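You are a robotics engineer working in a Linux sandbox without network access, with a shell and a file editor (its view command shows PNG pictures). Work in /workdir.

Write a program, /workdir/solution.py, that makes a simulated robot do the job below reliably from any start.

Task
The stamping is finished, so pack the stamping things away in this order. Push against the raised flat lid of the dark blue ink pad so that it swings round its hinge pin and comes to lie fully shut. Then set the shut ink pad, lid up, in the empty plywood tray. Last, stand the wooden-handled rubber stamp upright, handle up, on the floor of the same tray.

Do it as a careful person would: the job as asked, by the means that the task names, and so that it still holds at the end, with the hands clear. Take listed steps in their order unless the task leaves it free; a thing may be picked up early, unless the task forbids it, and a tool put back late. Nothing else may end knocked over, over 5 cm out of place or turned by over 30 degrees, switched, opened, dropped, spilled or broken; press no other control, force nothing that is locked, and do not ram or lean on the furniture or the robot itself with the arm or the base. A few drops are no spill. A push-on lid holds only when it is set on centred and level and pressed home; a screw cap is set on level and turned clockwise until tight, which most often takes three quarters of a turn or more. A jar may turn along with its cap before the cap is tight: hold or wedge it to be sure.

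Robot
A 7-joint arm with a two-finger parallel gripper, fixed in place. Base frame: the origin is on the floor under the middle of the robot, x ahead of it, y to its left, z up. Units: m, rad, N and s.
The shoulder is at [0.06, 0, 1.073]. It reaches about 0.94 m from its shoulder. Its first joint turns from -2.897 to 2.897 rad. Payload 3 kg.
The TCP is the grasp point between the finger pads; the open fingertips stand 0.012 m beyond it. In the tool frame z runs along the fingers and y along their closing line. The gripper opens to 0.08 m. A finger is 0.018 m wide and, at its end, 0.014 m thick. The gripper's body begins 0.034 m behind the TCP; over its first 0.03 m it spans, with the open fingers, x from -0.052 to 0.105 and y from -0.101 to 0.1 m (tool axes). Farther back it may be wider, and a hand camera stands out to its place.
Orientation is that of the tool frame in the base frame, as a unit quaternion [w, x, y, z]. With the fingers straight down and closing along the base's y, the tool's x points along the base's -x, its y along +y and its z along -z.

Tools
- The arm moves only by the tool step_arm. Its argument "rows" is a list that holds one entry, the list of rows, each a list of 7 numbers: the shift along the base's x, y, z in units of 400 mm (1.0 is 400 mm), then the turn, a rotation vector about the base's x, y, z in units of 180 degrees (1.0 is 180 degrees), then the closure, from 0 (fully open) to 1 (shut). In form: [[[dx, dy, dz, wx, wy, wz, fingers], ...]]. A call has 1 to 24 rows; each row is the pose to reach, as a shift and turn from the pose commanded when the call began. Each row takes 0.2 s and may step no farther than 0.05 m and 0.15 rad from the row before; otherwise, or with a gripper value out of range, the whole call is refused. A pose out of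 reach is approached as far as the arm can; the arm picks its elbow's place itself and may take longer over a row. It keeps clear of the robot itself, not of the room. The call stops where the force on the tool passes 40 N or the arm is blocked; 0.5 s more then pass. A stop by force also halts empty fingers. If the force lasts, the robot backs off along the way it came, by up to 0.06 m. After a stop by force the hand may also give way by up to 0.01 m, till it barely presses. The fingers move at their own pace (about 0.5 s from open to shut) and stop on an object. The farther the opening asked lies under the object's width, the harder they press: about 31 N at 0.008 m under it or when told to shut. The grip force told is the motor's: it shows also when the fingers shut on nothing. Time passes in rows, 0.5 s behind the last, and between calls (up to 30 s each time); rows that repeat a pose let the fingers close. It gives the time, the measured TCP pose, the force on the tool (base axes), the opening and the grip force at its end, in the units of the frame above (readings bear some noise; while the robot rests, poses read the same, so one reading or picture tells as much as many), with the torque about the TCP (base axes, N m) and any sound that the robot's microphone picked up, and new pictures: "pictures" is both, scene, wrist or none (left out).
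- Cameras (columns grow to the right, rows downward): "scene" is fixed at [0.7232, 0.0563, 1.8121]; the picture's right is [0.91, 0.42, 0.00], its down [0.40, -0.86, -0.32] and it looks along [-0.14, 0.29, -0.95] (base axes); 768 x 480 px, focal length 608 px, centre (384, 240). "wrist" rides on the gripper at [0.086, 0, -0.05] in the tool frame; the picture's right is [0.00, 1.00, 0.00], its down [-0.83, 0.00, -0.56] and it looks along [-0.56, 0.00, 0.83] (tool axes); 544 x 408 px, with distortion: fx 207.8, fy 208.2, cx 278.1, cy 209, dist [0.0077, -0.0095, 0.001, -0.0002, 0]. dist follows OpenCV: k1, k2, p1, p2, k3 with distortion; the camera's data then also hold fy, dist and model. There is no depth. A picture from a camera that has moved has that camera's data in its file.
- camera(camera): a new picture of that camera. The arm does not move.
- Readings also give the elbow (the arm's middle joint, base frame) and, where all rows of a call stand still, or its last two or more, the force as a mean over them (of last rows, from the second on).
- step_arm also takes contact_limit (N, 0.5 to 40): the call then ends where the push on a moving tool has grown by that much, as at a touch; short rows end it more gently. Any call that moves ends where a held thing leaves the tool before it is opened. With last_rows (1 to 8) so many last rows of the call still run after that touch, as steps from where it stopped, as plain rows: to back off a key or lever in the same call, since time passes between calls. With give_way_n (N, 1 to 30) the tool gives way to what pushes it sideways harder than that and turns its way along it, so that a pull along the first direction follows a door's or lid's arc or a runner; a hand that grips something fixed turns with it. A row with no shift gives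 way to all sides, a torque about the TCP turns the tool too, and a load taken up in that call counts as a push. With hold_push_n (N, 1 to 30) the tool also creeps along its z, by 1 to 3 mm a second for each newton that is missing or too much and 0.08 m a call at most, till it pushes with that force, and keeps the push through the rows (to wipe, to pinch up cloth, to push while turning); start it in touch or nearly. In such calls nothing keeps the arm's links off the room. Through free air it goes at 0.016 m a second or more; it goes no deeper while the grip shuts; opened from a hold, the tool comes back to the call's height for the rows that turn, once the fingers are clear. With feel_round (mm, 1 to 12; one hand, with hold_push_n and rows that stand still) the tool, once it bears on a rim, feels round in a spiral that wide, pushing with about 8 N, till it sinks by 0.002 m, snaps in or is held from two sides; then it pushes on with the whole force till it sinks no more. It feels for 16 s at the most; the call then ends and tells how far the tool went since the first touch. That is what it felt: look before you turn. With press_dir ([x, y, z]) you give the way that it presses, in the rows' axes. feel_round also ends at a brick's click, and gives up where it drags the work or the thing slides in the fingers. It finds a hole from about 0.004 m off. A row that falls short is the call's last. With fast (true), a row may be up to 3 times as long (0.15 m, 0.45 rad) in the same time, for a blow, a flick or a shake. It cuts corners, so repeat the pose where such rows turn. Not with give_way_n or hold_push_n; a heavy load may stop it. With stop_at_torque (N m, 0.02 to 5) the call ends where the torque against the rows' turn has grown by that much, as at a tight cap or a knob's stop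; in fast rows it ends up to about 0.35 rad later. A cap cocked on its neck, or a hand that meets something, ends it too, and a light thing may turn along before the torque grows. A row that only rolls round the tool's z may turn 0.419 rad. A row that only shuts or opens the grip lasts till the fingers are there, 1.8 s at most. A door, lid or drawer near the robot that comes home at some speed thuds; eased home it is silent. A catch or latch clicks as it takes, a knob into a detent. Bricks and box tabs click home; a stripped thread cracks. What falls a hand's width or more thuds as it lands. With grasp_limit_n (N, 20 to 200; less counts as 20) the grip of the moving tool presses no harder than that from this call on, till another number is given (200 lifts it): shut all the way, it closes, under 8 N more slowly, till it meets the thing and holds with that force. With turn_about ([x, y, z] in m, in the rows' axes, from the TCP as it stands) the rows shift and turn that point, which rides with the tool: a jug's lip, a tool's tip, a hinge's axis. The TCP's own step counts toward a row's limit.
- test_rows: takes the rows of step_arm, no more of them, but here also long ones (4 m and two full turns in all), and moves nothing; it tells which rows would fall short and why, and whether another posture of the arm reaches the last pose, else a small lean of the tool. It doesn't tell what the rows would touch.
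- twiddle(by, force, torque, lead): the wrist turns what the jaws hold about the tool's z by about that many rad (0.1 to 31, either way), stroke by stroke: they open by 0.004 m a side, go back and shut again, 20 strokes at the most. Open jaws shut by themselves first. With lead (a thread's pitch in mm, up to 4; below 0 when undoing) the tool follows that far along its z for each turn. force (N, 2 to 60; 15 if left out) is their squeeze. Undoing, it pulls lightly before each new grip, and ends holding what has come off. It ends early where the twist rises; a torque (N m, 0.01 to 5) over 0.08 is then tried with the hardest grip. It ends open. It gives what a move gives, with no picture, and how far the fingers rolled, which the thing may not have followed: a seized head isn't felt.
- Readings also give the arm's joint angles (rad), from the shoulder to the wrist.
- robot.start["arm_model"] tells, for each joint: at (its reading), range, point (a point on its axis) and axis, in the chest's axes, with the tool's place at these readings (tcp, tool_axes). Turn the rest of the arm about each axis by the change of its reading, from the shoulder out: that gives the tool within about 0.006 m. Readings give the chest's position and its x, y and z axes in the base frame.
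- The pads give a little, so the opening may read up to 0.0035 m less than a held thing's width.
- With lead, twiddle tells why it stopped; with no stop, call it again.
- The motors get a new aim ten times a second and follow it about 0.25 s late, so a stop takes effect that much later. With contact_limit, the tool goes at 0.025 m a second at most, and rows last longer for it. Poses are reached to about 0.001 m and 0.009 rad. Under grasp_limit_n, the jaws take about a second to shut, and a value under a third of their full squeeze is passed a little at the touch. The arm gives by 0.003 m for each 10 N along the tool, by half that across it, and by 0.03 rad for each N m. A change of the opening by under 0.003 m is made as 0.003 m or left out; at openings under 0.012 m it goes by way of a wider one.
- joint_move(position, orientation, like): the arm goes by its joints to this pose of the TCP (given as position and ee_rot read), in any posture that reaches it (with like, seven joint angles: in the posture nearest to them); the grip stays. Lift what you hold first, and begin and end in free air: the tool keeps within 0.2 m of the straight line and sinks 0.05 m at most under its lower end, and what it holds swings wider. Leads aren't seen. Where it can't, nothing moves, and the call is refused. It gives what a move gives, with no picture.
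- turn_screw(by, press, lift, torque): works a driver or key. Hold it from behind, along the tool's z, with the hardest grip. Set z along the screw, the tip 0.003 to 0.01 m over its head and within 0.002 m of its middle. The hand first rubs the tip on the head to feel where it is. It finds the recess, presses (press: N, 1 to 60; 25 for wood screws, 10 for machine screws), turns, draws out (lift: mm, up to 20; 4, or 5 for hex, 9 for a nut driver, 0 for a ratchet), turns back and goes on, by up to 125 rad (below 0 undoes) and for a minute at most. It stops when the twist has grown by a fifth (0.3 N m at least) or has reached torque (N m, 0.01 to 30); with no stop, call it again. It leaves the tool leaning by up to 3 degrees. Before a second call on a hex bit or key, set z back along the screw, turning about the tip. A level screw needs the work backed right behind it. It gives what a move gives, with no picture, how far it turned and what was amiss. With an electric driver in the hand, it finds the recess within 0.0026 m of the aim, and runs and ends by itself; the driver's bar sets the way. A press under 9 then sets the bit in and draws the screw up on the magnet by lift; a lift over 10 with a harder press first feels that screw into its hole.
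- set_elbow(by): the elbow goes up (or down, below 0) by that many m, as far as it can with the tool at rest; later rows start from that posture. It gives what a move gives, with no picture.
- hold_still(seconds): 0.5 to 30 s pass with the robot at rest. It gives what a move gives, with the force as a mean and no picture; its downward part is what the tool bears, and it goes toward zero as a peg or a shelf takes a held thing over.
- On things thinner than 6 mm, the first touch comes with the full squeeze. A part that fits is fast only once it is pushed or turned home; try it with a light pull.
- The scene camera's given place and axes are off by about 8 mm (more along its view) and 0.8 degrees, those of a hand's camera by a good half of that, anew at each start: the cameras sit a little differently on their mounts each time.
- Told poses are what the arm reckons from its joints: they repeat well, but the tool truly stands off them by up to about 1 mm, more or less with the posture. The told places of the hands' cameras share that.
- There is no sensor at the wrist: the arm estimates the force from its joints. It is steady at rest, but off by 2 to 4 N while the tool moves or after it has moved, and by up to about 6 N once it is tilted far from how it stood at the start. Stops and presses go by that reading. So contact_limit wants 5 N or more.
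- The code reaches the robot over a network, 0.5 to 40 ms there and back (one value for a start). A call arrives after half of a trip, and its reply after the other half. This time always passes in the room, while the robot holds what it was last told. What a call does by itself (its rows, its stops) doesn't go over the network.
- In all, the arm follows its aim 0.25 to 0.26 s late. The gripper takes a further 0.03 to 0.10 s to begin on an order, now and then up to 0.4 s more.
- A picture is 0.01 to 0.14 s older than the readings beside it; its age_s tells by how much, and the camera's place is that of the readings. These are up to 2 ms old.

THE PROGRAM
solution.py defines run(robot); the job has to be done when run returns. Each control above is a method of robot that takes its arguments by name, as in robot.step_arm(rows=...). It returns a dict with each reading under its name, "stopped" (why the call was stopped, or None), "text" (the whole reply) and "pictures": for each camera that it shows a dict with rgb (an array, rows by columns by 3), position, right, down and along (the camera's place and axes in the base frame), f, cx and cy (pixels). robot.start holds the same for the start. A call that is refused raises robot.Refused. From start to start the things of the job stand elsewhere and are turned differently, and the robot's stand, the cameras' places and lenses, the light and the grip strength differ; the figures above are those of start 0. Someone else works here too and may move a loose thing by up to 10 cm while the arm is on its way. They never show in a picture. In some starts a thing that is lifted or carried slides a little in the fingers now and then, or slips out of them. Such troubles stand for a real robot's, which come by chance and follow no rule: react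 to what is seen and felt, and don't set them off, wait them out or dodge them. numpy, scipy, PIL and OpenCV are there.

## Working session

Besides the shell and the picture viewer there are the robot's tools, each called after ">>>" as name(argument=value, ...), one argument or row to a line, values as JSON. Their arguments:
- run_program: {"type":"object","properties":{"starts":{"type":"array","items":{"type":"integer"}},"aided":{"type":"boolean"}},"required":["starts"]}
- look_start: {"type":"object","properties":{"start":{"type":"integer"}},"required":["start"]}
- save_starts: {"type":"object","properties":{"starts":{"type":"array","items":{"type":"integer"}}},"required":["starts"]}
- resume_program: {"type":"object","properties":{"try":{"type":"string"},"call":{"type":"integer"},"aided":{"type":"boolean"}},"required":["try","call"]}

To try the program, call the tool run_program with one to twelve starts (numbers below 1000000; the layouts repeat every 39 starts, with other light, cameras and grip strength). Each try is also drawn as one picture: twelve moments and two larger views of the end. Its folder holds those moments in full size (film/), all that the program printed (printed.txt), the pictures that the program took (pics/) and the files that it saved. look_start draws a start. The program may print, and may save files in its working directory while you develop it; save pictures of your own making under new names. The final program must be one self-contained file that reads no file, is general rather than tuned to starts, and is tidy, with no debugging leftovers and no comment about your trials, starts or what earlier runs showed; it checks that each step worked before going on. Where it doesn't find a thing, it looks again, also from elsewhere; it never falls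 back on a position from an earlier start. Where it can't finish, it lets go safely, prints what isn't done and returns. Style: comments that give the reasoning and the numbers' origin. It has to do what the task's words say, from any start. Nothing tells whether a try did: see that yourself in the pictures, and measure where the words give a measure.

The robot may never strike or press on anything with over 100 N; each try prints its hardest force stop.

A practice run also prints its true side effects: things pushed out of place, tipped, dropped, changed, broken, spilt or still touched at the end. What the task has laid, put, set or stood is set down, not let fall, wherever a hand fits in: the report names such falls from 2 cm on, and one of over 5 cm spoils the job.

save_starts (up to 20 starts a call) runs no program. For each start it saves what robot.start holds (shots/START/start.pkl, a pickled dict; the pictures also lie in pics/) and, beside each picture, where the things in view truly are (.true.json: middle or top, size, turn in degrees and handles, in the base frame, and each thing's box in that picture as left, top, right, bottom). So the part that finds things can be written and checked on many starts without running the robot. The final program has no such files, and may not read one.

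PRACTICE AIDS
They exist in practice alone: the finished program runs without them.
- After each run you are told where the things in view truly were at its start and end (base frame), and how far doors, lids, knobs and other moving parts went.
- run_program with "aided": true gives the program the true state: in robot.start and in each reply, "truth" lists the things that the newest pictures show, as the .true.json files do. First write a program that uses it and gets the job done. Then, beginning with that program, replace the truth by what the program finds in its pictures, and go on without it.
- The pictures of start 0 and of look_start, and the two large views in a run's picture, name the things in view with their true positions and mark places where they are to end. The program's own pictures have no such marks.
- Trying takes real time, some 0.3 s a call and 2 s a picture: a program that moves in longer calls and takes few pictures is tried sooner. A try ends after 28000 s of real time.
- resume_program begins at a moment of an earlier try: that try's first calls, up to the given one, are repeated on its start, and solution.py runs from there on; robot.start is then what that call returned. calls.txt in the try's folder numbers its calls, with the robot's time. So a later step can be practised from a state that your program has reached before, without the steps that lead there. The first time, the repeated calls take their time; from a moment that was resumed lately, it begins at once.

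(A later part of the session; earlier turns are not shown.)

```bash
cd /workdir && cat dev/p4_arm.py dev/p5_plan.py
```

```text
# ------------------------------------------------------------------------------- the arm

TIP = 0.0115            # the fingertips stand this far beyond the TCP
OPEN = 0.08
TRAVEL_Z = 0.9          # the fingertips pass 45 mm over the raised lid, the tallest thing
ROLL_RANGE = (-3.3, 1.7)    # the last joint's range, less what the elbow's place adds to it
BALL = lathe([(-1, 0.4), (-0.4, 1), (0.4, 1), (1, 0.4)], 8)


def tool_pose(reading):
    w, x, y, z = reading["ee_rot"]
    return np.array(reading["position"], float), Rotation.from_quat([x, y, z, w]).as_matrix()


def hand_silhouette(reading):
    """The fingers and the palm as convex parts, a little large, to mask the wrist picture."""
    position, rotation = tool_pose(reading)
    half = reading["width"] / 2
    parts = [box((-0.05, 0.022), (-0.11, 0.11), (-0.034, -0.06))]
    for s in (1, -1):
        parts.append(box((-0.011, 0.011), (s * (half - 0.003), s * (half + 0.017)),
                         (-0.012, 0.014)))
        parts.append(np.vstack([
            box((-0.012, 0.012), (s * half, s * (half + 0.018)), (-0.008,)),
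            box((-0.013, 0.015), (s * (half + 0.003), s * (half + 0.033)), (-0.04,))]))
    return [part @ rotation.T + position for part in parts]


def arm_silhouette(reading, model):
    """The whole arm as convex parts, to mask the scene picture."""
    rotation, shift = np.eye(3), np.array(reading["chest position"], float)
    joints = []
    for point, axis, at, now in zip(model["point"], model["axis"], model["at"],
                                    reading["joint angles"]):
        joints.append(rotation @ point + shift)
        rotation = rotation @ turn(np.array(axis) * (now - at))
        shift = joints[-1] - rotation @ point
    position, tool = tool_pose(reading)
    palm = position - 0.09 * tool[:, 2]
    links = [(at_height(SHOULDER, 0.72), SHOULDER, 0.12), (SHOULDER, joints[3], 0.11),
             (joints[3], joints[4], 0.11), (joints[4], position - 0.21 * tool[:, 2], 0.075),
             (position - 0.23 * tool[:, 2], palm, 0.065)]
    parts = [np.vstack([a + radius * BALL, b + radius * BALL]) for a, b, radius in links]
    parts.append(box((-0.045, 0.045), (-0.11, 0.11), (-0.12, -0.03)) @ tool.T + position)
    parts.append(box((0, 0.11), (-0.025, 0.025), (-0.09, -0.03)) @ tool.T + position)
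    return parts + hand_silhouette(reading)


def upright(yaw):
    """The tool pointing straight down, with its x (the camera's side) along yaw."""
    return spin(2, yaw) @ spin(0, np.pi)


def leaning(position, yaw, lean):
    """The same, with the fingertips tipped away from the robot, which lengthens the reach."""
    return turn(-lean * unit(azimuth(position) + np.pi / 2)) @ upright(yaw)


def lean_of(rotation):
    return np.arccos(np.clip(-rotation[2, 2], -1, 1))


def azimuth(position):
    return bearing(position[:3] - SHOULDER)


def to_polar(position, rotation):
    """Azimuth, radius, height, two angles of lean and the roll, which the last joint follows.

    Moving evenly in these never winds that joint through its stop.
    """
    heading = azimuth(position)
    local = spin(2, -heading) @ rotation
    axis = np.cross(-UP, local[:, 2])
    lean = axis * lean_of(local) / max(np.linalg.norm(axis), 1e-9)
    middle = np.mean(ROLL_RANGE)
    roll = wrap(np.pi - bearing(turn(-lean) @ local[:, 0]) - middle) + middle
    return np.array([heading, apart(position, SHOULDER), position[2], lean[0], lean[1], roll])


def from_polar(values):
    heading, radius, z, lean_x, lean_y, roll = values
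    return (at_height(SHOULDER + radius * unit(heading), z),
            spin(2, heading) @ turn([lean_x, lean_y, 0]) @ upright(np.pi - roll))


def wrist_centre(position, rotation):
    """By the arm's model, it lies 0.207 m behind the TCP and 0.088 m toward the shoulder."""
    along = rotation[:, 2]
    flange = position - 0.207 * along
    out = flange - SHOULDER - (flange - SHOULDER) @ along * along
    return flange - 0.088 * out / np.linalg.norm(out)


def in_reach(position, rotation):
    # The arm is straight with its wrist 0.719 m from the shoulder.
    stretch = np.linalg.norm(wrist_centre(position, rotation) - SHOULDER)
    sideways, inward, roll = to_polar(position, rotation)[3:]
    # Leaning far, other than straight outward, brings the forearm down onto the bench.
    return (0.3 < stretch < 0.711 and ROLL_RANGE[0] < roll < ROLL_RANGE[1]
            and abs(sideways) < 0.55 and -1.15 < inward < 0.7)


def twist(first, second):
    """How far the last joint has to turn between two tool poses."""
    return abs(to_polar(*first)[5] - to_polar(*second)[5])


def between(poses, step):
    """Tool poses through the given ones, at most step and 0.13 rad apart."""
    path = []
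    polar = [to_polar(*pose) for pose in poses]
    for a, b in zip(polar, polar[1:]):
        heading, radius, z, lean_x, lean_y, roll = b - a
        length = np.linalg.norm([heading * max(a[1], b[1]), radius, z])
        angle = (abs(heading - roll) + np.hypot(lean_x, lean_y)
                 + abs(heading) * max(np.hypot(*a[3:5]), np.hypot(*b[3:5])))
        count = int(max(length / step, angle / 0.13)) + 1
        path += [from_polar(a + (b - a) * (k + 1) / count) for k in range(count)]
    return path


class Arm:
    """Moves and pictures, with the latest reading."""

    def __init__(self, robot):
        self.robot, self.reading = robot, robot.start
        self.closure = 0.0

    @property
    def pose(self):
        return tool_pose(self.reading)

    @property
    def width(self):
        return self.reading["width"]

    def move(self, poses, step=0.04, **options):
        """Go through the poses, step m to a row. Returns why the arm stopped short, or None.

        Rows count from the measured pose, which takes out the error left by the last move.
        """
        position, rotation = self.pose
        path = between([self.pose, *poses], step)
        path.append(path[-1])       # to be at rest for the next picture
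        for first in range(0, len(path), 20):
            rows = [[*(p - position) / 0.4,
                     *Rotation.from_matrix(r @ rotation.T).as_rotvec() / np.pi, self.closure]
                    for p, r in path[first:first + 20]]
            self.reading = self.robot.step_arm(rows=[np.array(rows).tolist()], **options)
            position, rotation = path[first + len(rows) - 1]
            if self.reading["stopped"]:
                return self.reading["stopped"]
            if np.linalg.norm(self.pose[0] - position) > 0.012:
                return "the arm fell short"
        return None

    def go(self, poses, step=0.04, **options):
        """A move that has to get there."""
        stopped = self.move(poses, step, **options)
        if stopped and np.linalg.norm(self.pose[0] - poses[-1][0]) > 0.002:
            raise Trouble(stopped)

    def feel(self, goal, past=0.008, force=6):
        """Creep down to a pose and a little past it, until something is touched.

        Returns how far above the pose that was. The force reading alone can drift by as
        much as a touch, so an early one has to be felt twice.
        """
        for _ in range(2):
            self.move([(goal[0] - past * UP, goal[1])], 0.004, contact_limit=force)
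            early = self.pose[0][2] - goal[0][2]
            if early < 0.003:
                break
        return early

    def grip(self, opening):
        self.closure = 1 - opening / OPEN
        self.reading = self.robot.step_arm(rows=[[[0, 0, 0, 0, 0, 0, self.closure]] * 3])

    def rise(self, z=TRAVEL_Z):
        position, rotation = self.pose
        if position[2] < z - 0.005:
            self.go([(at_height(position, z), rotation)], 0.025)

    def travel(self, target):
        """Take the empty hand over everything to above a pose, opening it on the way."""
        self.rise()
        self.closure = 0.0
        self.go([(at_height(target[0], max(target[0][2], TRAVEL_Z)), target[1])])
        # Swinging round leaves the elbow behind, lower and nearer its joints' stops each time.
        if abs(self.reading["joint angles"][2]) > 0.6:
            self.reading = self.robot.set_elbow(by=0.2)

    def picture(self, camera):
        return self.robot.camera(camera=camera)["pictures"][camera]

# ------------------------------------------------------------------------------ planning

CLUTTER_TOP = BENCH_Z + 0.045       # the other things within reach are no taller
JAWS = {"pad": OPEN, "stamp": 0.045}    # the opening with which each thing is approached
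MARGIN = 0.008                      # least gap between the hand and what it must not touch

# The face of the gripper's body, 0.034 m behind the TCP: the palm and the camera's bracket.
BODY = np.vstack([box(span(-0.052, 0.04), span(-0.101, 0.101), (-0.034,)),
                  box(span(0.055, 0.105), span(-0.045, 0.045), (-0.034,)),
                  box(span(-0.052, 0.105), (-0.045, 0.045), (-0.064,))])


def fingers(width):
    """Points on both fingers, which are 0.018 m wide and grow thicker from their ends."""
    half = width / 2
    return np.vstack([box((-0.009, 0, 0.009), (-half - thick, -half, half, half + thick), (z,))
                      for z, thick in ((TIP, 0.014), (0.002, 0.014), (-0.008, 0.015),
                                       (-0.02, 0.021), (-0.034, 0.03))])


def solids(name, pose):
    """A thing as boxes, each given by its middle, its axes and its half size."""
    x, y = {"pad": PAD_HALF, "tray": TRAY_HALF, "stamp": STAMP_HALF}[name]
    if name == "pad":
        boxes = [((0, 0, 0.006), 0, (x, y, 0.006)),
                 (swung((0, 0, 0.0145), pose[LID]), -pose[LID], (x, y, 0.0025))]
    elif name == "tray":
        wall, top = TRAY_WALL / 2, TRAY_TOP / 2
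        boxes = [((0, 0, TRAY_FLOOR / 2), 0, (x, y, TRAY_FLOOR / 2))]
        for s in (1, -1):
            boxes += [((s * (x - wall), 0, top), 0, (wall, y, top)),
                      ((0, s * (y - wall), top), 0, (x, wall, top))]
    else:
        boxes = [((0, 0, 0.01), 0, (x, y, 0.01)), ((0, 0, 0.045), 0, (y, y, 0.025))]
    return [(to_world(pose, middle), axes(pose) @ spin(0, angle), half)
            for middle, angle, half in boxes]


def gaps(points, boxes):
    """The distance of each point from the nearest box, below 0 inside it."""
    least = np.full(points.shape[:-1], 1.0)
    for middle, rotation, half in boxes:
        out = abs((points - middle) @ rotation) - half
        least = np.minimum(least, np.linalg.norm(np.maximum(out, 0), axis=-1)
                           + np.minimum(out.max(-1), 0))
    return least


def footprint(name, step=0.015):
    """Points all over a thing's underside, in its own frame."""
    x, y = PAD_HALF if name == "pad" else STAMP_HALF
    return box(span(-x, x, step), span(-y, y, step), (0,))


def skin(name, pose):
    """Points on a thing that show what it would run into."""
    return np.vstack([vertices(name, pose), to_world(pose, footprint(name, 0.004) + 0.003 * UP)])


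def lowest(name, pose):
    return min(vertices(name, pose)[:, 2].min(), to_world(pose, footprint(name))[:, 2].min())


def inset(points, tray):
    """How far the outermost of the points lies inside the tray's walls."""
    return (TRAY_HALF - TRAY_WALL - abs(to_local(tray, points)[:, :2])).min()


def placed(points, tool):
    return points @ tool[1].T + tool[0]


def raised(tool, height):
    return tool[0] + height * UP, tool[1]


def backed(tool, length):
    return tool[0] - length * tool[1][:, 2], tool[1]


def hold_of(pose, tool):
    """Where a thing sits in the tool's frame."""
    return (pose[:3] - tool[0]) @ tool[1], tool[1].T @ axes(pose)


def held_pose(hold, tool):
    return make_pose(placed(hold[0], tool), tool[1] @ hold[1])


def tool_for(hold, pose):
    rotation = axes(pose) @ hold[1].T
    return pose[:3] - rotation @ hold[0], rotation


def cheapest(options):
    """The choice of the (cost, choice) pair with the least cost, or None."""
    return min(options, key=lambda option: option[0], default=(0, None))[1]


class Space:
    """What the hand and the thing that it works on have to keep clear of."""

    def __init__(self, bench, things, name):
        self.bench, self.name = bench, name
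        self.things = {other: pose for other, pose in things.items() if other != name}
        self.boxes = [b for other, pose in self.things.items() for b in solids(other, pose)]

    def gap(self, points):
        clutter = np.hypot(self.bench.room(points), np.maximum(points[..., 2] - CLUTTER_TOP, 0))
        return np.minimum(gaps(points, self.boxes), clutter + MARGIN / 2)

    def hand_gap(self, tool, width, own=()):
        """The least gap round the hand. The fingers may come closer to things than the body,
        and down to the bench; own are further boxes that only the body must stay off."""
        body, tips = placed(BODY, tool), placed(fingers(width), tool)
        arm_z = wrist_centre(*tool)[2] - 0.07       # the wrist's housing
        return min(self.gap(body).min(), gaps(body, own).min(), body[:, 2].min() - BENCH_Z,
                   arm_z - BENCH_Z, self.gap(tips).min() + MARGIN - 0.001,
                   (tips[:, 2].min() - BENCH_Z) * 20)


def crowding(gap):
    """The cost of a gap, as a length: nothing from 25 mm on."""
    return 10 * max(0.025 - gap, 0)


def viewpoint(pose, roll, z):
    """A tool pose at height z that points at a thing, and so has it in mid picture."""
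    for lean in np.radians(np.arange(0, 50, 4)):
        rotation = leaning(pose[:3], azimuth(pose) + np.pi - roll, lean)
        position = pose[:3] + rotation[:, 2] * (z - pose[Z]) / rotation[2, 2]
        if in_reach(position, rotation):
            break
    return position, rotation


def stretched(place, yaw):
    """The least leaning tool pose within reach; place gives the TCP for an orientation."""
    near = place(upright(yaw))
    for lean in np.radians(np.arange(0, 58, 3)):
        rotation = leaning(near, yaw, lean)
        if in_reach(place(rotation), rotation):
            return place(rotation), rotation
    return None


def on_lid(pad, along, across, angle, yaw):
    """The tool pose in which the shut fingertips touch a point on the lid's outer face."""
    point = to_world(pad, swung((along, across, PAD_TOP), angle))
    normal = axes(pad) @ spin(0, -angle) @ UP

    def place(rotation):
        corners = box((-0.008, 0.008), (-0.012, 0.012), (TIP,)) @ rotation.T
        middle = corners.mean(0)
        return point - middle + normal * ((middle - corners) @ normal).max()
    return stretched(place, yaw)


def lid_sweep(pad, along, bite, yaw):
    """Tool poses that push the lid shut, from just clear of it, and the lid's angle at each.

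    The fingertips start bite m from its free edge and end 15 mm from it.
    """
    angles = np.linspace(max(pad[LID], 0), 0, int(max(pad[LID], 0) / 0.2) + 2)
    bites = np.linspace(bite, 0.015, len(angles))
    sweep = [on_lid(pad, along, b - PAD_HALF[1], angle, yaw) for angle, b in zip(angles, bites)]
    if any(tool is None for tool in sweep):
        return None
    away = axes(pad) @ spin(0, -min(angles[0], np.pi / 2)) @ UP
    for back in np.arange(0.008, 0.05, 0.003):
        first = stretched(lambda _: sweep[0][0] + back * away, yaw)
        if first and gaps(placed(fingers(0), first), solids("pad", pad)).min() > 0.007:
            return [first] + sweep, np.r_[angles[0], angles]
    return None


def plan_push(space, pad, now):
    """The sweep that keeps the hand clearest, pushes nearest the middle and leans least."""
    options = []
    for bite, along in product((0.015, 0.005), (0, -0.02, 0.02, -0.036, 0.036)):
        for yaw in pad[YAW] + np.radians(np.arange(0, 360, 30)):
            found = lid_sweep(pad, along, bite, yaw)
            if found is None:
                continue
            sweep, angles = found
            gap = min(space.hand_gap(tool, 0, solids("pad", np.r_[pad[:LID], angle]))
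                      for tool, angle in zip(sweep, angles))
            if gap > MARGIN:
                lean = max(lean_of(tool[1]) for tool in sweep)
                options.append((crowding(gap) + 3 * abs(along) - 20 * (bite - 0.015)
                                + 0.2 * lean + 0.03 * abs(np.cos(yaw - pad[YAW]))
                                + 0.01 * twist(now, sweep[0]), sweep))
        if options and min(cost for cost, _ in options) < 0.08:
            break
    return cheapest(options)


def grasps(name, pose):
    """Tool poses that could take a thing, each with a cost."""
    options = []
    if name == "pad":
        # Across its width, the only size that the jaws span, with the tips 2 mm off its foot.
        for shift, z, flip in product((0, -0.012, 0.012, -0.024, 0.024), (0.002, 0.006),
                                      (0, np.pi)):
            if z == 0.002 or tilt(pose) > 0.06:     # tilted, one finger reaches lower
                tool = to_world(pose, (shift, 0, TIP + z)), axes(pose) @ upright(flip)
                options.append((8 * abs(shift) + 50 * z, tool))
    elif tilt(pose) < FALLEN:
        # By the widest part of the knob, under which the stamp hangs straight.
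        knob = to_world(pose, (0, 0, 0.054))
        for yaw in pose[YAW] + np.radians(np.arange(0, 360, 30)):
            tool = stretched(lambda _: knob, yaw)
            if tool:
                options.append((0.2 * lean_of(tool[1]) + abs(tool[1][2, 1]), tool))
    else:
        # Fallen over: leaning toward the foot takes up part of the turn that stands it up.
        handle = unit(bearing(axes(pose)[:, 2]))
        knob = to_world(pose, (0, 0, 0.058))
        # The body meets the bench from 20 degrees on with the camera low, else from 40.
        for lean, flip in np.radians([(0, 0), (0, 180), (18, 0), (36, 180)]):
            rotation = turn(lean * np.cross(handle, UP)) @ upright(bearing(handle) + flip)
            tips = knob[2] + (fingers(0) @ rotation.T)[:, 2].min()
            options.append((0, (knob + max(lowest(name, pose) + 0.002 - tips, 0) * UP, rotation)))
    return [(cost, tool) for cost, tool in options if in_reach(*tool)]


def tray_places(space):
    """Poses on the tray's floor for the thing, each with a cost."""
    tray = space.things["tray"]
    if space.name == "pad":
        # Lengthwise, where the open fingers fit beside it, and well toward one end.
        spots = [(2 * (0.036 - abs(x)), x, 0, yaw) for x in (-0.036, 0.036, -0.026, 0.026)
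                 for yaw in (0, np.pi)]
    else:
        spots = []
        pad = solids("pad", space.things["pad"])
        for x, y, _ in box(span(-0.088, 0.088, 0.004), span(-0.04, 0.04, 0.008), (0,)):
            for yaw in np.radians([0, 45, 90, 135]):
                points = to_world(tray, footprint("stamp") @ spin(2, yaw).T + (x, y, 0.01))
                gap = min(inset(points, tray), gaps(points, pad).min())
                spots.append((20 * (0.03 - gap) + abs(y), x, y, yaw))
        spots = [(cost, x, y, yaw + flip) for cost, x, y, yaw in sorted(spots)[:12]
                 for flip in (0, np.pi) if cost < 20 * (0.03 - 0.003) + abs(y)]
    return [(cost, np.r_[to_world(tray, (x, y, TRAY_FLOOR)), tray[YAW] + yaw, 0, 0, 0])
            for cost, x, y, yaw in spots]


def bench_places(space, near, turns, avoid=()):
    """Poses on free bench within easy reach, each with a cost, nearest to a point first.

    They have each of the given orientations, and lie well away from the points to avoid.
    """
    spots = box(near[0] + span(-0.3, 0.3, 0.02), near[1] + span(-0.3, 0.3, 0.02), (BENCH_Z,))
    spots = np.vstack([at_height(near, BENCH_Z), spots])
    # A fallen stamp needs room for the hand to lean low beside it.
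    size = 0.07 if space.name == "pad" else 0.035 if turns[0][2, 2] > 0.99 else 0.09
    radius = np.linalg.norm(spots[:, :2] - SHOULDER[:2], axis=1)
    gap = np.minimum(gaps(spots + 0.003 * UP, space.boxes), space.bench.room(spots) - 0.03) - size
    for point in avoid:
        gap = np.minimum(gap, np.linalg.norm(spots[:, :2] - point[:2], axis=1) - 0.15)
    depth = space.bench.depth(spots)
    cost = (np.linalg.norm(spots[:, :2] - near[:2], axis=1) + 3 * np.maximum(0.04 - gap, 0)
            + 3 * np.maximum(0.08 - depth, 0) + 3 * np.maximum(radius - 0.75, 0))
    good = np.flatnonzero((gap > 0.005) & (depth > 0.045) & (radius > 0.42))
    poses = [make_pose(np.zeros(3), rotation) for rotation in turns]
    return [(cost[k], np.r_[spots[k] - lowest(space.name, pose) * UP, pose[3:]])
            for k in good[np.argsort(cost[good])][:90:6] for pose in poses]


def standing_places(space, stamp, avoid):
    """Poses from which the fallen stamp, once let go, comes to stand."""
    # The hand cannot lean far enough to level the stamp, but it rights itself from 10
    # degrees, and from 30 when it lay on an end (tipping takes 28 and 50 degrees).
    under = axes(stamp).T @ -UP
    slant = turn((0.17 + max(tilt(stamp) - np.pi / 2, 0)) * unit(bearing(under) + np.pi / 2))
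    turns = [spin(2, yaw) @ slant for yaw in np.radians(np.arange(0, 360, 20))]
    return bench_places(space, stamp, turns, avoid)


def lying_places(space, stamp, avoid):
    """Poses in which the fallen stamp is easier to stand up: with its handle to the robot."""
    swing = azimuth(stamp) + np.pi - bearing(axes(stamp)[:, 2])
    turns = [spin(2, swing + a) @ axes(stamp) for a in np.radians([0, -30, 30, -60, 60])]
    return [(cost, pose) for cost, pose in bench_places(space, stamp, turns, avoid)
            if any(lean_of(tool[1]) > 0.3 and space.hand_gap(tool, JAWS["stamp"]) > MARGIN
                   for _, tool in grasps("stamp", pose))]


def plan_landing(space, hold, places, now):
    """The cheapest of the places at which the hand fits, with its cost and tool pose."""
    options = []
    for cost, pose in places:
        tool = tool_for(hold, pose)
        if in_reach(*tool) and in_reach(*raised(tool, 0.035)):
            gap = space.hand_gap(tool, max(JAWS[space.name], 0.06))
            if gap > MARGIN:
                cost += (crowding(gap) / 4 + 0.2 * apart(now[0], tool[0])
                         + 0.02 * twist(now, tool) + 0.1 * lean_of(tool[1]))
                options.append((cost, (cost, pose, tool)))
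    return cheapest(options)


def plan_grasp(space, pose, places, now):
    """The grasp from which the thing is best taken to one of the places."""
    options = []
    for cost, tool in grasps(space.name, pose):
        gap = space.hand_gap(tool, JAWS[space.name])
        landing = gap > MARGIN and plan_landing(space, hold_of(pose, tool), places, tool)
        if landing:
            options.append((cost + landing[0] + crowding(gap) + 0.01 * twist(now, tool),
                            tool))
    return cheapest(options)


def plan_route(space, hold, start, goal):
    """Tool poses that carry a thing from start to goal, both already lifted.

    A low route round what stands in the way is preferred to one over it, and one over the
    open bench to one along its edge, so that a thing which slips out comes to no harm.
    """
    load = np.vstack([placed(footprint(space.name), hold), fingers(JAWS[space.name])[:24],
                      BODY[::4]])
    first, last = to_polar(*start), to_polar(*goal)
    line = at_height(goal[0] - start[0], 0)
    across = unit(bearing(line) + np.pi / 2)
    options = []
    for climb in (0, 0.055):
        for share in (0.5, 0.25, 0.75, 0.05, 0.95):
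            for aside in (0, -0.03, 0.03, -0.06, 0.06, -0.1, 0.1, -0.15, 0.15):
                via = start[0] + share * line + aside * across
                middle = first + share * (last - first)
                middle[:2] = azimuth(via), apart(via, SHOULDER)
                route = [raised(tool, climb) for tool in (start, from_polar(middle), goal)]
                path = between(route, 0.015)
                points = np.array([tool[0] for tool in path])
                gap = space.gap(np.array([placed(load, tool) for tool in path])).min(1)
                if gap.min() > MARGIN and in_reach(*route[1]):
                    risk = (60 * np.maximum(0.03 - gap, 0)
                            + 60 * np.maximum(0.07 - space.bench.depth(points), 0))
                    length = apart(start[0], via) + apart(via, goal[0])
                    options.append((length * (1 + risk.mean()) + 20 * max(0.012 - gap.min(), 0),
                                    route + [goal]))
        if options:
            return cheapest(options)
    raise Trouble(f"there is no free way for the {space.name}")


def can_straddle(space, pad, gap=MARGIN):
    return any(space.hand_gap(tool, OPEN) > gap for _, tool in grasps("pad", pad))


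def plan_slide(space, pad, now):
    """Tool poses that draw the shut pad, by a fingertip on its lid, to where it can be taken."""
    options = []
    for heading in azimuth(pad) + np.radians(np.arange(0, 360, 20)):
        poses, room = [], []
        for length in np.arange(0, 0.25, 0.01):
            poses.append(np.r_[pad[:3] + length * unit(heading), pad[3:]])
            room.append(space.gap(to_world(poses[-1], footprint("pad") + 0.008 * UP)).min())
            # With some to spare, since the pad may lag and turn a little.
            there = (length > 0.015 and apart(poses[-1], SHOULDER) < 0.765
                     and can_straddle(space, poses[-1], 0.018))
            blocked = room[-1] < min(room[0] + length / 4, MARGIN)
            if there or blocked:
                break
        depth = space.bench.depth(poses[-1])
        if blocked or not there or depth < 0.04:
            continue
        # A touch ahead of the middle makes the pad trail straight behind the finger.
        along, across, _ = 0.012 * unit(heading - pad[YAW])
        for roll in np.radians([-180, -150, -120, -90, -45, 0, 45, 90]):
            slide = [on_lid(p, along, across, 0, azimuth(p) + np.pi - roll)
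                     for p in poses[::2] + poses[-1:]]
            gap = all(slide) and min(space.hand_gap(tool, 0) for tool in slide)
            if gap > MARGIN:
                options.append((length + crowding(min(gap, *room[1:])) + 3 * max(0.07 - depth, 0)
                                + 0.01 * twist(now, slide[0]), slide))
    return cheapest(options)


def plan_nudge(space, pad, now):
    """Tool poses that push the raised side of a tilted pad downhill and off the tray's wall."""
    walls = solids("tray", space.things["tray"])[1:]
    flat = np.r_[pad[:2], BENCH_Z + TRAY_FLOOR, pad[YAW], 0, 0, 0]
    downhill = bearing(axes(pad)[:, 2])
    options = []
    for veer in np.radians([0, -20, 20, -40, 40, -60, 60]):
        way = unit(downhill + veer)
        clear = [d for d in np.arange(0.01, 0.11, 0.004)
                 if gaps(skin("pad", flat) + d * way, walls).min() > 0.003]
        if not clear or space.bench.depth(pad[:3] + clear[0] * way) < 0.03:
            continue
        # The push goes through the pad's middle, with the fingertips just over the rim.
        reach = (PAD_HALF / np.maximum(abs(way @ axes(flat))[:2], 1e-6)).min()
        touch = at_height(pad[:3] - (reach + 0.009) * way, BENCH_Z + TRAY_TOP + 0.002 + TIP)
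        for flip in (0, np.pi):
            nudge = [(touch + d * way, upright(bearing(way) + flip)) for d in (-0.02, clear[0])]
            if all(in_reach(*tool) and space.hand_gap(tool, 0) > MARGIN for tool in nudge):
                options.append((clear[0] + 0.03 * abs(veer) + 0.002 * twist(now, nudge[0]), nudge))
    return cheapest(options)
```

```bash
cd /workdir && cat dev/p6_job.py
```

```text
# ------------------------------------------------------------------------------- the job

THINGS = ("tray", "stamp", "pad")
AJAR = np.radians(3)        # a picture tells the lid's angle to about half of this
# A carried thing's foot clears the tray's rim even after a slide, yet a fall would be short.
CARRY_Z = {"pad": BENCH_Z + 0.036, "stamp": BENCH_Z + 0.045}
# How far each can slide down in the fingers and still be held.
SLIDE = {"pad": 0.012, "stamp": 0.02}
GRIP_WIDTH = {"pad": (0.072, 0.078), "stamp": (0.018, 0.028)}
RETAKES = 4                 # how often a thing is set down afresh after sliding or slipping
DOUBTS = 8                  # how often a passing glance may call off a step
WIDE = (20, 16, 12, 8, 5, 3, 2, 2)      # search widths in px, for a fit from a rough guess


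class Eyes:
    """Keeps track of where the things are."""

    def __init__(self, arm):
        self.arm, self.bench = arm, Bench()
        self.things = {}        # the latest pose of each thing
        self.sure = set()       # those measured from close by and not disturbed since
        self.doubts = DOUBTS
        self.mount = np.zeros(6)
        view = View(arm.reading["pictures"]["wrist"], [])
        self.tcp = (arm.pose[0] - view.position) @ view.axes

    def scene(self):
        parts = arm_silhouette(self.arm.reading, self.arm.robot.start["arm_model"])
        return View(self.arm.picture("scene"), parts)

    def wrist(self):
        parts = hand_silhouette(self.arm.reading)
        return View(self.arm.picture("wrist"), parts, self.tcp, self.mount)

    def survey(self, names):
        """Find things roughly in the scene picture. For any that the arm hides, it swings to
        either side of that picture's middle and looks with both cameras."""
        found, views = {}, [self.scene()]
        middle = views[0].cast(views[0].position + views[0].axes[None, :, 2], BENCH_Z)[0]
        heading = bearing(middle - SHOULDER[:2])
        side = np.copysign(1, azimuth(self.arm.pose[0]) - heading)
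        for swing in (0.9, 0.45, 0.0, -0.45, -0.9, None):
            self.bench.add_outline(views[0])
            for name, view in product(names, views):
                if found.get(name) is None:
                    found[name] = self.search(view, name)
            missing = [name for name in names if found[name] is None]
            if not missing:
                break
            if swing is None:
                raise Trouble("cannot find the " + " or the ".join(missing))
            self.arm.travel(from_polar([heading + side * swing, 0.52, 1.03, 0, 0, 0]))
            views = [self.scene(), self.wrist()]
        if len(names) == len(THINGS):
            self.bench.add_clutter(views[0], found)
        for name, pose in found.items():
            self.things[name] = self.rest(name, self.align(name, pose))

    def search(self, view, name):
        pose = detect(view, name, SHOULDER, 1.0, self.bench)
        # A fallen stamp has little to be known by, so it counts only near where it was.
        nearby = pose is not None and name in self.things and apart(pose, self.things[name]) < 0.3
        return pose if nearby or pose is not None and tilt(pose) < FALLEN else None

    def align(self, name, pose):
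        """Of the two ways round in which a thing looks alike, the one it was last seen in."""
        old = self.things.get(name, pose)
        if pose[LID] < 0.3 and tilt(pose) < FALLEN and np.cos(pose[YAW] - old[YAW]) < 0:
            return make_pose(pose[:3], axes(pose) @ spin(2, np.pi), pose[LID])
        return pose

    def rest(self, name, pose):
        """The pose brought to rest on the bench or on the tray's floor, whichever is under it."""
        pose = pose.copy()
        if tilt(pose) < FALLEN:
            pose[PITCH] = pose[ROLL] = 0
        inside = name != "tray" and inset(pose[None, :3], self.things["tray"]) > 0
        pose[Z] += BENCH_Z + TRAY_FLOOR * inside - lowest(name, pose)
        return pose

    def locate(self, view, name):
        """A thing's pose if it is where it was, or within a shove of that; else None."""
        def measure(guess):
            pose, share, _ = fit(name, guess, freedom(name), [view])
            return pose, share * (colour_match(view, name, pose)[0] > 0.45)

        pose, share = measure(self.things[name])
        moved = None if share > 0.85 else detect(view, name, self.things[name], 0.2, self.bench)
        if moved is not None:
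            moved, moved_share = measure(self.rest(name, self.align(name, moved)))
            if moved_share > share + 0.1:
                return moved
        return pose if share > 0.35 else None

    def observe(self, view, focus):
        """Measure the thing in focus anew, and notice if one of its neighbours has been moved."""
        for name, old in list(self.things.items()):
            if name == focus:
                self.sure.discard(name)
            elif apart(old, view.position) > 0.25 or colour_match(view, name, old)[1] < 0.9:
                continue
            pose = self.locate(view, name)
            if pose is None:
                self.sure.discard(name)
            elif name == focus:
                self.things[name] = pose
                self.sure.add(name)
            elif apart(pose, old) > 0.02:       # slanting views are good to about half of that
                self.things[name] = pose
                self.sure.discard(name)

    def look(self, name):
        """Measure a thing from above, searching for it if it is not there."""
        for _ in range(4):
            expected = self.things[name] = self.rest(name, self.things[name])
            roll = np.clip(to_polar(*self.arm.pose)[5], -3.1, 1.5)
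            self.arm.travel(viewpoint(expected, roll, TRAVEL_Z + 0.03 * (name == "tray")))
            view = self.wrist()
            self.observe(view, name)
            if name not in self.sure:
                self.survey([name])
            elif apart(self.things[name], expected) < 0.04:
                if name != "tray" and self.may_be_propped(view, name):
                    self.measure_askew(name)
                return
        raise Trouble(f"cannot get a good look at the {name}")

    def doubt(self, what):
        """Call off a step for what a glance showed, so that everything is measured afresh.

        A glance can be wrong, and then it would be wrong each time; hence the limit.
        """
        self.doubts -= 1
        if self.doubts >= 0:
            raise Trouble(what)

    def last_look(self, name):
        """Make sure, just before touching a thing, that nothing was moved meanwhile."""
        before = dict(self.things)
        self.observe(self.wrist(), name)
        old, new = before[name], self.things[name]
        if len(self.sure) < len(THINGS) or apart(new, old) > 0.012 or not same_way(new, old):
            self.doubt("something is no longer where it was")
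            self.things.update(before)
            self.sure.update(THINGS)

    def walk_round(self, name):
        """Views of a thing from three sides, the first and the last opposite each other."""
        rolls = (0.8, -0.8, -2.35) if to_polar(*self.arm.pose)[5] > -0.8 else (-2.35, -0.8, 0.8)
        views = []
        for roll, z in zip(rolls, (TRAVEL_Z, TRAVEL_Z + 0.05, TRAVEL_Z)):
            self.arm.travel(viewpoint(self.things[name], roll, z))
            views.append(self.wrist())
        return views

    def may_be_propped(self, view, name):
        """Whether a thing seems to lie across another, or close to one and not quite flat."""
        pose = self.things[name]
        others = solids("tray", self.things["tray"])[1:]
        if name == "stamp":
            others += solids("pad", self.things["pad"])
        gap = gaps(skin(name, pose), others).min()
        return gap < -0.002 or gap < 0.02 and fit(name, pose, freedom(name), [view], (2,))[1] < 0.7

    def measure_askew(self, name):
        """Fit height and tilt as well, for a thing that may have fallen onto something."""
        views = self.walk_round(name)
        starts = [self.things[name]]
        for view in views:
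            starts += [self.rest(name, self.align(name, pose))
                       for pose in match(view, name, self.things[name][:2], self.bench)[:2]]
        options = []
        for start, loose in product(starts, (False, True)):
            spread = freedom(name, loose)
            if loose and start[LID] < 0.3:      # a tilt could pass for a lid that is ajar
                start, spread[LID] = np.r_[start[:LID], 0], 0
            pose, share, _ = fit(name, start, spread, views, WIDE)
            options.append((0.08 * loose - share, pose))    # more freedom always fits a bit better
        self.things[name] = self.align(name, cheapest(options))

    def calibrate(self):
        """Fit the wrist camera's mounting error to views of the pad from three sides.

        The jaws clear the pad by only 2 mm a side, which is less than that error.
        """
        for enough in (0.75, 0.65, 0.55):   # a right fit has nearly all its outline on edges
            views, old = self.walk_round("pad"), self.things["pad"]
            mount, spread, sideways = np.zeros(6), MOUNT_SPREAD.copy(), sideways_error(views)
            if sideways is not None:
                mount[0], spread[0] = sideways, 0
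            # From afar, a raised lid seen edge-on passes for a shut one; so guess afresh too.
            starts = [old.copy(), *match(views[1], "pad", old[:2], self.bench)[:2]]
            for start in starts:
                # The error shifts the pad one way in one view and back in the opposite one.
                start[:2] = np.mean([match(view, "pad", start[:2], self.bench, [start])[0][:2]
                                     for view in views[::2]], 0)
            pose, share, mount = max(
                (fit("pad", start, np.r_[freedom("pad"), spread], views, WIDE, mount)
                 for start in starts), key=lambda result: result[1])
            if share > enough:
                self.mount, self.things["pad"] = mount, pose
                self.sure.add("pad")
                return
            self.arm.travel(from_polar([azimuth(old), 0.5, 1.03, 0, 0, 0]))
            self.survey(["pad"])
        raise Trouble("the wrist camera's pictures of the pad do not agree")


class Hand:
    """Takes, carries and sets down a thing, and notices when it slips out."""

    def __init__(self, arm, eyes):
        self.arm, self.eyes = arm, eyes
        self.name = None        # what is held,
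        self.hold = None        # where it sits in the fingers,
        self.source = None      # and where it was taken from

    @property
    def pose(self):
        return held_pose(self.hold, self.arm.pose)

    def space(self, name):
        return Space(self.eyes.bench, self.eyes.things, name)

    def point_at(self, name, tool):
        """Bring the shut fingertips to a pose close to a thing, to push it from there."""
        self.arm.travel(tool)
        self.eyes.last_look(name)
        self.arm.grip(0)
        self.eyes.sure.discard(name)
        self.arm.go([tool], 0.01, contact_limit=8)

    def take(self, name, places):
        """Grip a thing so that it can be taken to one of the places, if there is such a grip."""
        things = self.eyes.things
        tool = plan_grasp(self.space(name), things[name], places, self.arm.pose)
        if tool is None:
            return False
        hold = hold_of(things[name], tool)
        self.arm.travel(backed(tool, 0.035))
        self.eyes.last_look(name)
        self.arm.go([backed(tool, 0.035)], 0.01, contact_limit=8)
        self.eyes.last_look(name)
        self.eyes.sure.discard(name)
        if JAWS[name] < OPEN:
            self.arm.grip(JAWS[name])
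        self.straddle(name, tool_for(hold, things[name]))
        self.arm.grip(0)
        low, high = GRIP_WIDTH[name]
        if not low < self.arm.width < high:
            self.arm.grip(JAWS[name])
            raise Trouble(f"the fingers missed the {name}")
        self.name, self.hold, self.source = name, hold, things[name]
        return True

    def straddle(self, name, tool):
        """Bring the open fingers down round a thing; if one lands on it, try a little aside."""
        for aside in (0, 0.002, -0.002, 0.004, -0.004):
            shifted = tool[0] + aside * tool[1][:, 1], tool[1]
            self.arm.go([backed(shifted, 0.022)], 0.01)
            if self.arm.feel(shifted, past=0) < 0.004:
                return
            self.arm.go([backed(shifted, 0.022)], 0.01)
        raise Trouble(f"the fingers met something on their way round the {name}")

    def check_grip(self):
        reason = self.arm.reading["stopped"] or ""
        if "left the tool" in reason or self.arm.width < GRIP_WIDTH[self.name][0] / 2:
            name, self.name = self.name, None
            self.eyes.things[name] = self.eyes.rest(name, self.pose)
            raise Trouble(f"the {name} slipped out of the fingers")

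    def carry(self, poses, step=0.02):
        try:
            self.arm.go(poses, step)
        finally:
            self.check_grip()

    def bring_over(self, places):
        """Carry the held thing to above the best of the places, which is returned."""
        space = self.space(self.name)
        landing = plan_landing(space, self.hold, places, self.arm.pose)
        if landing is None:
            raise Trouble(f"there is no room to set the {self.name} down")
        _, pose, tool = landing
        start = raised(self.arm.pose, max(CARRY_Z[self.name] - lowest(self.name, self.pose), 0))
        goal = raised(tool, CARRY_Z[self.name] - lowest(self.name, pose))
        route = plan_route(space, self.hold, start, goal)
        self.carry(route[:1])
        path = between([route[0], *route], 0.019)
        # A pad that slides is left hanging by its lid, and its base would drag the tray
        # along. So it is looked at just short of the rim.
        near = [k for k, tool in enumerate(path) if self.tray_gap(tool) < 0.025]
        if self.name == "pad" and near and self.tray_gap(start) > 0:
            self.carry(path[:max(near[0], 1)])
            if self.dangles():
                self.eyes.doubt("the lid has come ajar in the fingers")
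            path = path[near[0]:]
        self.carry(path)
        return pose

    def tray_gap(self, tool):
        """How far the held thing is from being over the tray, with the hand at a pose."""
        foot = placed(placed(footprint(self.name), self.hold), tool)
        return (abs(to_local(self.eyes.things["tray"], foot)[:, :2]) - TRAY_HALF).max(1).min()

    def dangles(self):
        return self.name == "pad" and lid_gapes(self.eyes.wrist(), self.pose)

    def lower(self, pose):
        """Lower the held thing till it is felt to stand."""
        tool = tool_for(self.hold, pose)
        over = raised(tool, CARRY_Z[self.name] - lowest(self.name, pose) - 0.004)
        self.carry([over], 0.01)
        early = self.arm.feel(tool)
        self.check_grip()
        if early > SLIDE[self.name]:
            self.carry([over])
            raise Trouble(f"the {self.name} met something on its way down")

    def let_go(self):
        name, self.name = self.name, None
        self.eyes.things[name] = self.eyes.rest(name, self.pose)
        self.arm.grip(max(JAWS[name], 0.06))

    def put(self, places):
        self.lower(self.bring_over(places))
        self.let_go()

    def empty(self):
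        """Set whatever is still held on free bench or, failing that, straight down.

        A pad whose base hangs down into the tray must not be moved sideways at all.
        """
        if self.name and not (self.tray_gap(self.arm.pose) < -0.03 and self.dangles()):
            # If the tray is not where it was, the spot that the thing left is the safest.
            near = self.pose if "tray" in self.eyes.sure else self.source
            flat = axes(self.eyes.rest(self.name, np.r_[self.pose[:PITCH], self.source[PITCH:]]))
            turns = [spin(2, a) @ flat for a in np.radians([0, -45, 45, -90, 90, 180])]
            try:
                self.put(bench_places(self.space(self.name), near, turns))
            except Trouble as trouble:
                print(f"Trouble: {trouble}.")
        if self.name:
            self.arm.feel(raised(self.arm.pose, BENCH_Z - lowest(self.name, self.pose)))
            self.let_go()


class Job:
    """The steps of the job; the next is always chosen from how the things were last seen."""

    def __init__(self, robot):
        self.arm = Arm(robot)
        self.eyes = Eyes(self.arm)
        self.hand = Hand(self.arm, self.eyes)
        self.things = self.eyes.things
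        self.lid_pressed = False    # felt to be shut, and not jolted since
        self.packed = set()         # set down in the tray by hand, the pad with its lid shut
        self.retakes = RETAKES

    def lid_shut(self):
        """By touch and sight; by sight alone while the pad lies across the tray's rim."""
        pad = self.things["pad"]
        return (self.lid_pressed or pad[Z] > BENCH_Z + 0.01) and pad[LID] < 3 * AJAR

    def in_tray(self, name):
        pose = self.things[name]
        return (tilt(pose) < 0.06 and abs(pose[Z] - BENCH_Z - TRAY_FLOOR) < 0.003
                and inset(to_world(pose, footprint(name)), self.things["tray"]) > -0.003)

    def left_to_do(self):
        if not self.things:
            return ["find the things and pack them away"]
        checks = [(self.lid_shut(), "shut the ink pad"),
                  (self.in_tray("pad"), "set the ink pad in the tray"),
                  (self.in_tray("stamp"), "stand the stamp in the tray")]
        return [text for done, text in checks if not done]

    def next_step(self):
        """Look at what was disturbed and do what is needed next; True if nothing is."""
        for name in THINGS:
            if name not in self.eyes.sure:
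                self.eyes.look(name)
        if len(self.eyes.sure) < len(THINGS):
            return False
        if not self.lid_shut():
            self.shut_lid()
        elif not (self.in_tray("pad") and "pad" in self.packed):
            self.pack_pad()
        elif not (self.in_tray("stamp") and "stamp" in self.packed):
            self.pack_stamp()
        else:
            return True
        return False

    def shut_lid(self):
        sweep = plan_push(self.hand.space("pad"), self.things["pad"], self.arm.pose)
        if sweep is None:
            return self.make_room()
        if self.things["pad"][LID] > AJAR:      # the pad is to be set in the tray once it is shut
            self.packed.discard("pad")
        self.hand.point_at("pad", sweep[0])
        self.arm.move(sweep[1:-1], 0.008, contact_limit=12)
        # Press on, till the lid is felt to lie on its base at the height of a shut pad.
        self.lid_pressed = -0.006 < self.arm.feel(sweep[-1], force=8) < 0.004
        self.things["pad"][LID] = 0

    def pack(self, name):
        """Take a thing to the tray and set it down there; False if it cannot be gripped."""
        places = tray_places(self.hand.space(name))
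        if self.in_tray(name):      # it fell in, or its lid had to be pressed again
            self.retakes -= 1
            if self.retakes < 0 or not self.hand.take(name, places):
                self.packed.add(name)
                return True
        elif not self.hand.take(name, places):
            return False
        if name == "pad":       # sliding in the fingers lifts the lid, so it is pressed again
            self.lid_pressed = False
        pose = self.hand.bring_over(places)
        view = self.eyes.wrist()
        view.hide(vertices(name, self.hand.pose))
        if tray_has_gone(view, self.things["tray"]):
            self.eyes.sure.discard("tray")
            self.eyes.doubt("the tray is no longer where it was")
        self.hand.lower(pose)
        self.hand.let_go()
        self.packed.add(name)
        self.eyes.sure -= {"tray", "pad"}
        return True

    def pack_pad(self):
        if self.pack("pad"):
            return
        space, pad = self.hand.space("pad"), self.things["pad"]
        if pad[Z] > BENCH_Z + 0.001:
            return self.push_off_rim()
        slide = not can_straddle(space, pad) and plan_slide(space, pad, self.arm.pose)
        if not slide:
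            return self.make_room()
        # The pad lies too close to something, or so far out that the hand has to lean. So it
        # is first slid into the open; 3 mm past the touch the arm presses with about 8 N.
        self.hand.point_at("pad", raised(slide[0], 0.008))
        if self.arm.feel(slide[0]) < -0.006:
            raise Trouble("the finger missed the pad")
        press = self.arm.pose[0][2] - slide[0][0][2] - 0.003
        self.arm.go([raised(tool, press) for tool in slide], 0.008)
        self.things["pad"][:2] += (slide[-1][0] - slide[0][0])[:2]

    def push_off_rim(self):
        """Nudge a pad that fell across the tray's rim, till it lies flat on one side of it."""
        nudge = plan_nudge(self.hand.space("pad"), self.things["pad"], self.arm.pose)
        if nudge is None:
            return self.make_room()
        self.lid_pressed = False
        self.hand.point_at("pad", nudge[0])
        self.arm.move(nudge[1:], 0.005, contact_limit=6)
        self.eyes.sure.clear()

    def pack_stamp(self):
        if tilt(self.things["stamp"]) > FALLEN:
            self.stand_up()
        elif not self.pack("stamp"):
            raise Trouble("the stamp cannot be taken to the tray")

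    def stand_up(self, avoid=()):
        """Stand the fallen stamp on the bench, or else lay it where there is room for that."""
        for places_for in (standing_places, lying_places):
            places = places_for(self.hand.space("stamp"), self.things["stamp"], avoid)
            if self.hand.take("stamp", places):
                return self.hand.put(places)
        raise Trouble("the fallen stamp cannot be gripped")

    def make_room(self):
        """Stand the stamp aside, where it keeps the hand from the pad or the tray."""
        stamp, avoid = self.things["stamp"], [self.things["pad"], self.things["tray"]]
        if min(apart(stamp, pose) for pose in avoid) > 0.2:
            raise Trouble("the hand cannot get at the pad")
        if tilt(stamp) > FALLEN:
            return self.stand_up(avoid)
        turns = [spin(2, stamp[YAW] + a) for a in np.radians([0, -45, 45])]
        places = bench_places(self.hand.space("stamp"), stamp, turns, avoid)
        if not self.hand.take("stamp", places):
            raise Trouble("the stamp cannot be moved out of the way")
        self.hand.put(places)


def run(robot):
    job = Job(robot)
    done, troubles = False, 0
    try:
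        job.eyes.survey(THINGS)
        job.eyes.calibrate()
        for _ in range(50):     # three steps do the job; the rest are for doing some again
            try:
                done = job.next_step()
            except (Trouble, robot.Refused) as trouble:
                print(f"Trouble: {trouble}.")
                troubles += 1
                job.hand.empty()
                job.eyes.sure.clear()
            if done or troubles > 15:
                break
    except (Trouble, robot.Refused) as trouble:
        print(f"Giving up: {trouble}.")
    job.arm.rise(1.0)
    print("Packed away." if done else "Not done: " + "; ".join(job.left_to_do()) + ".")
```

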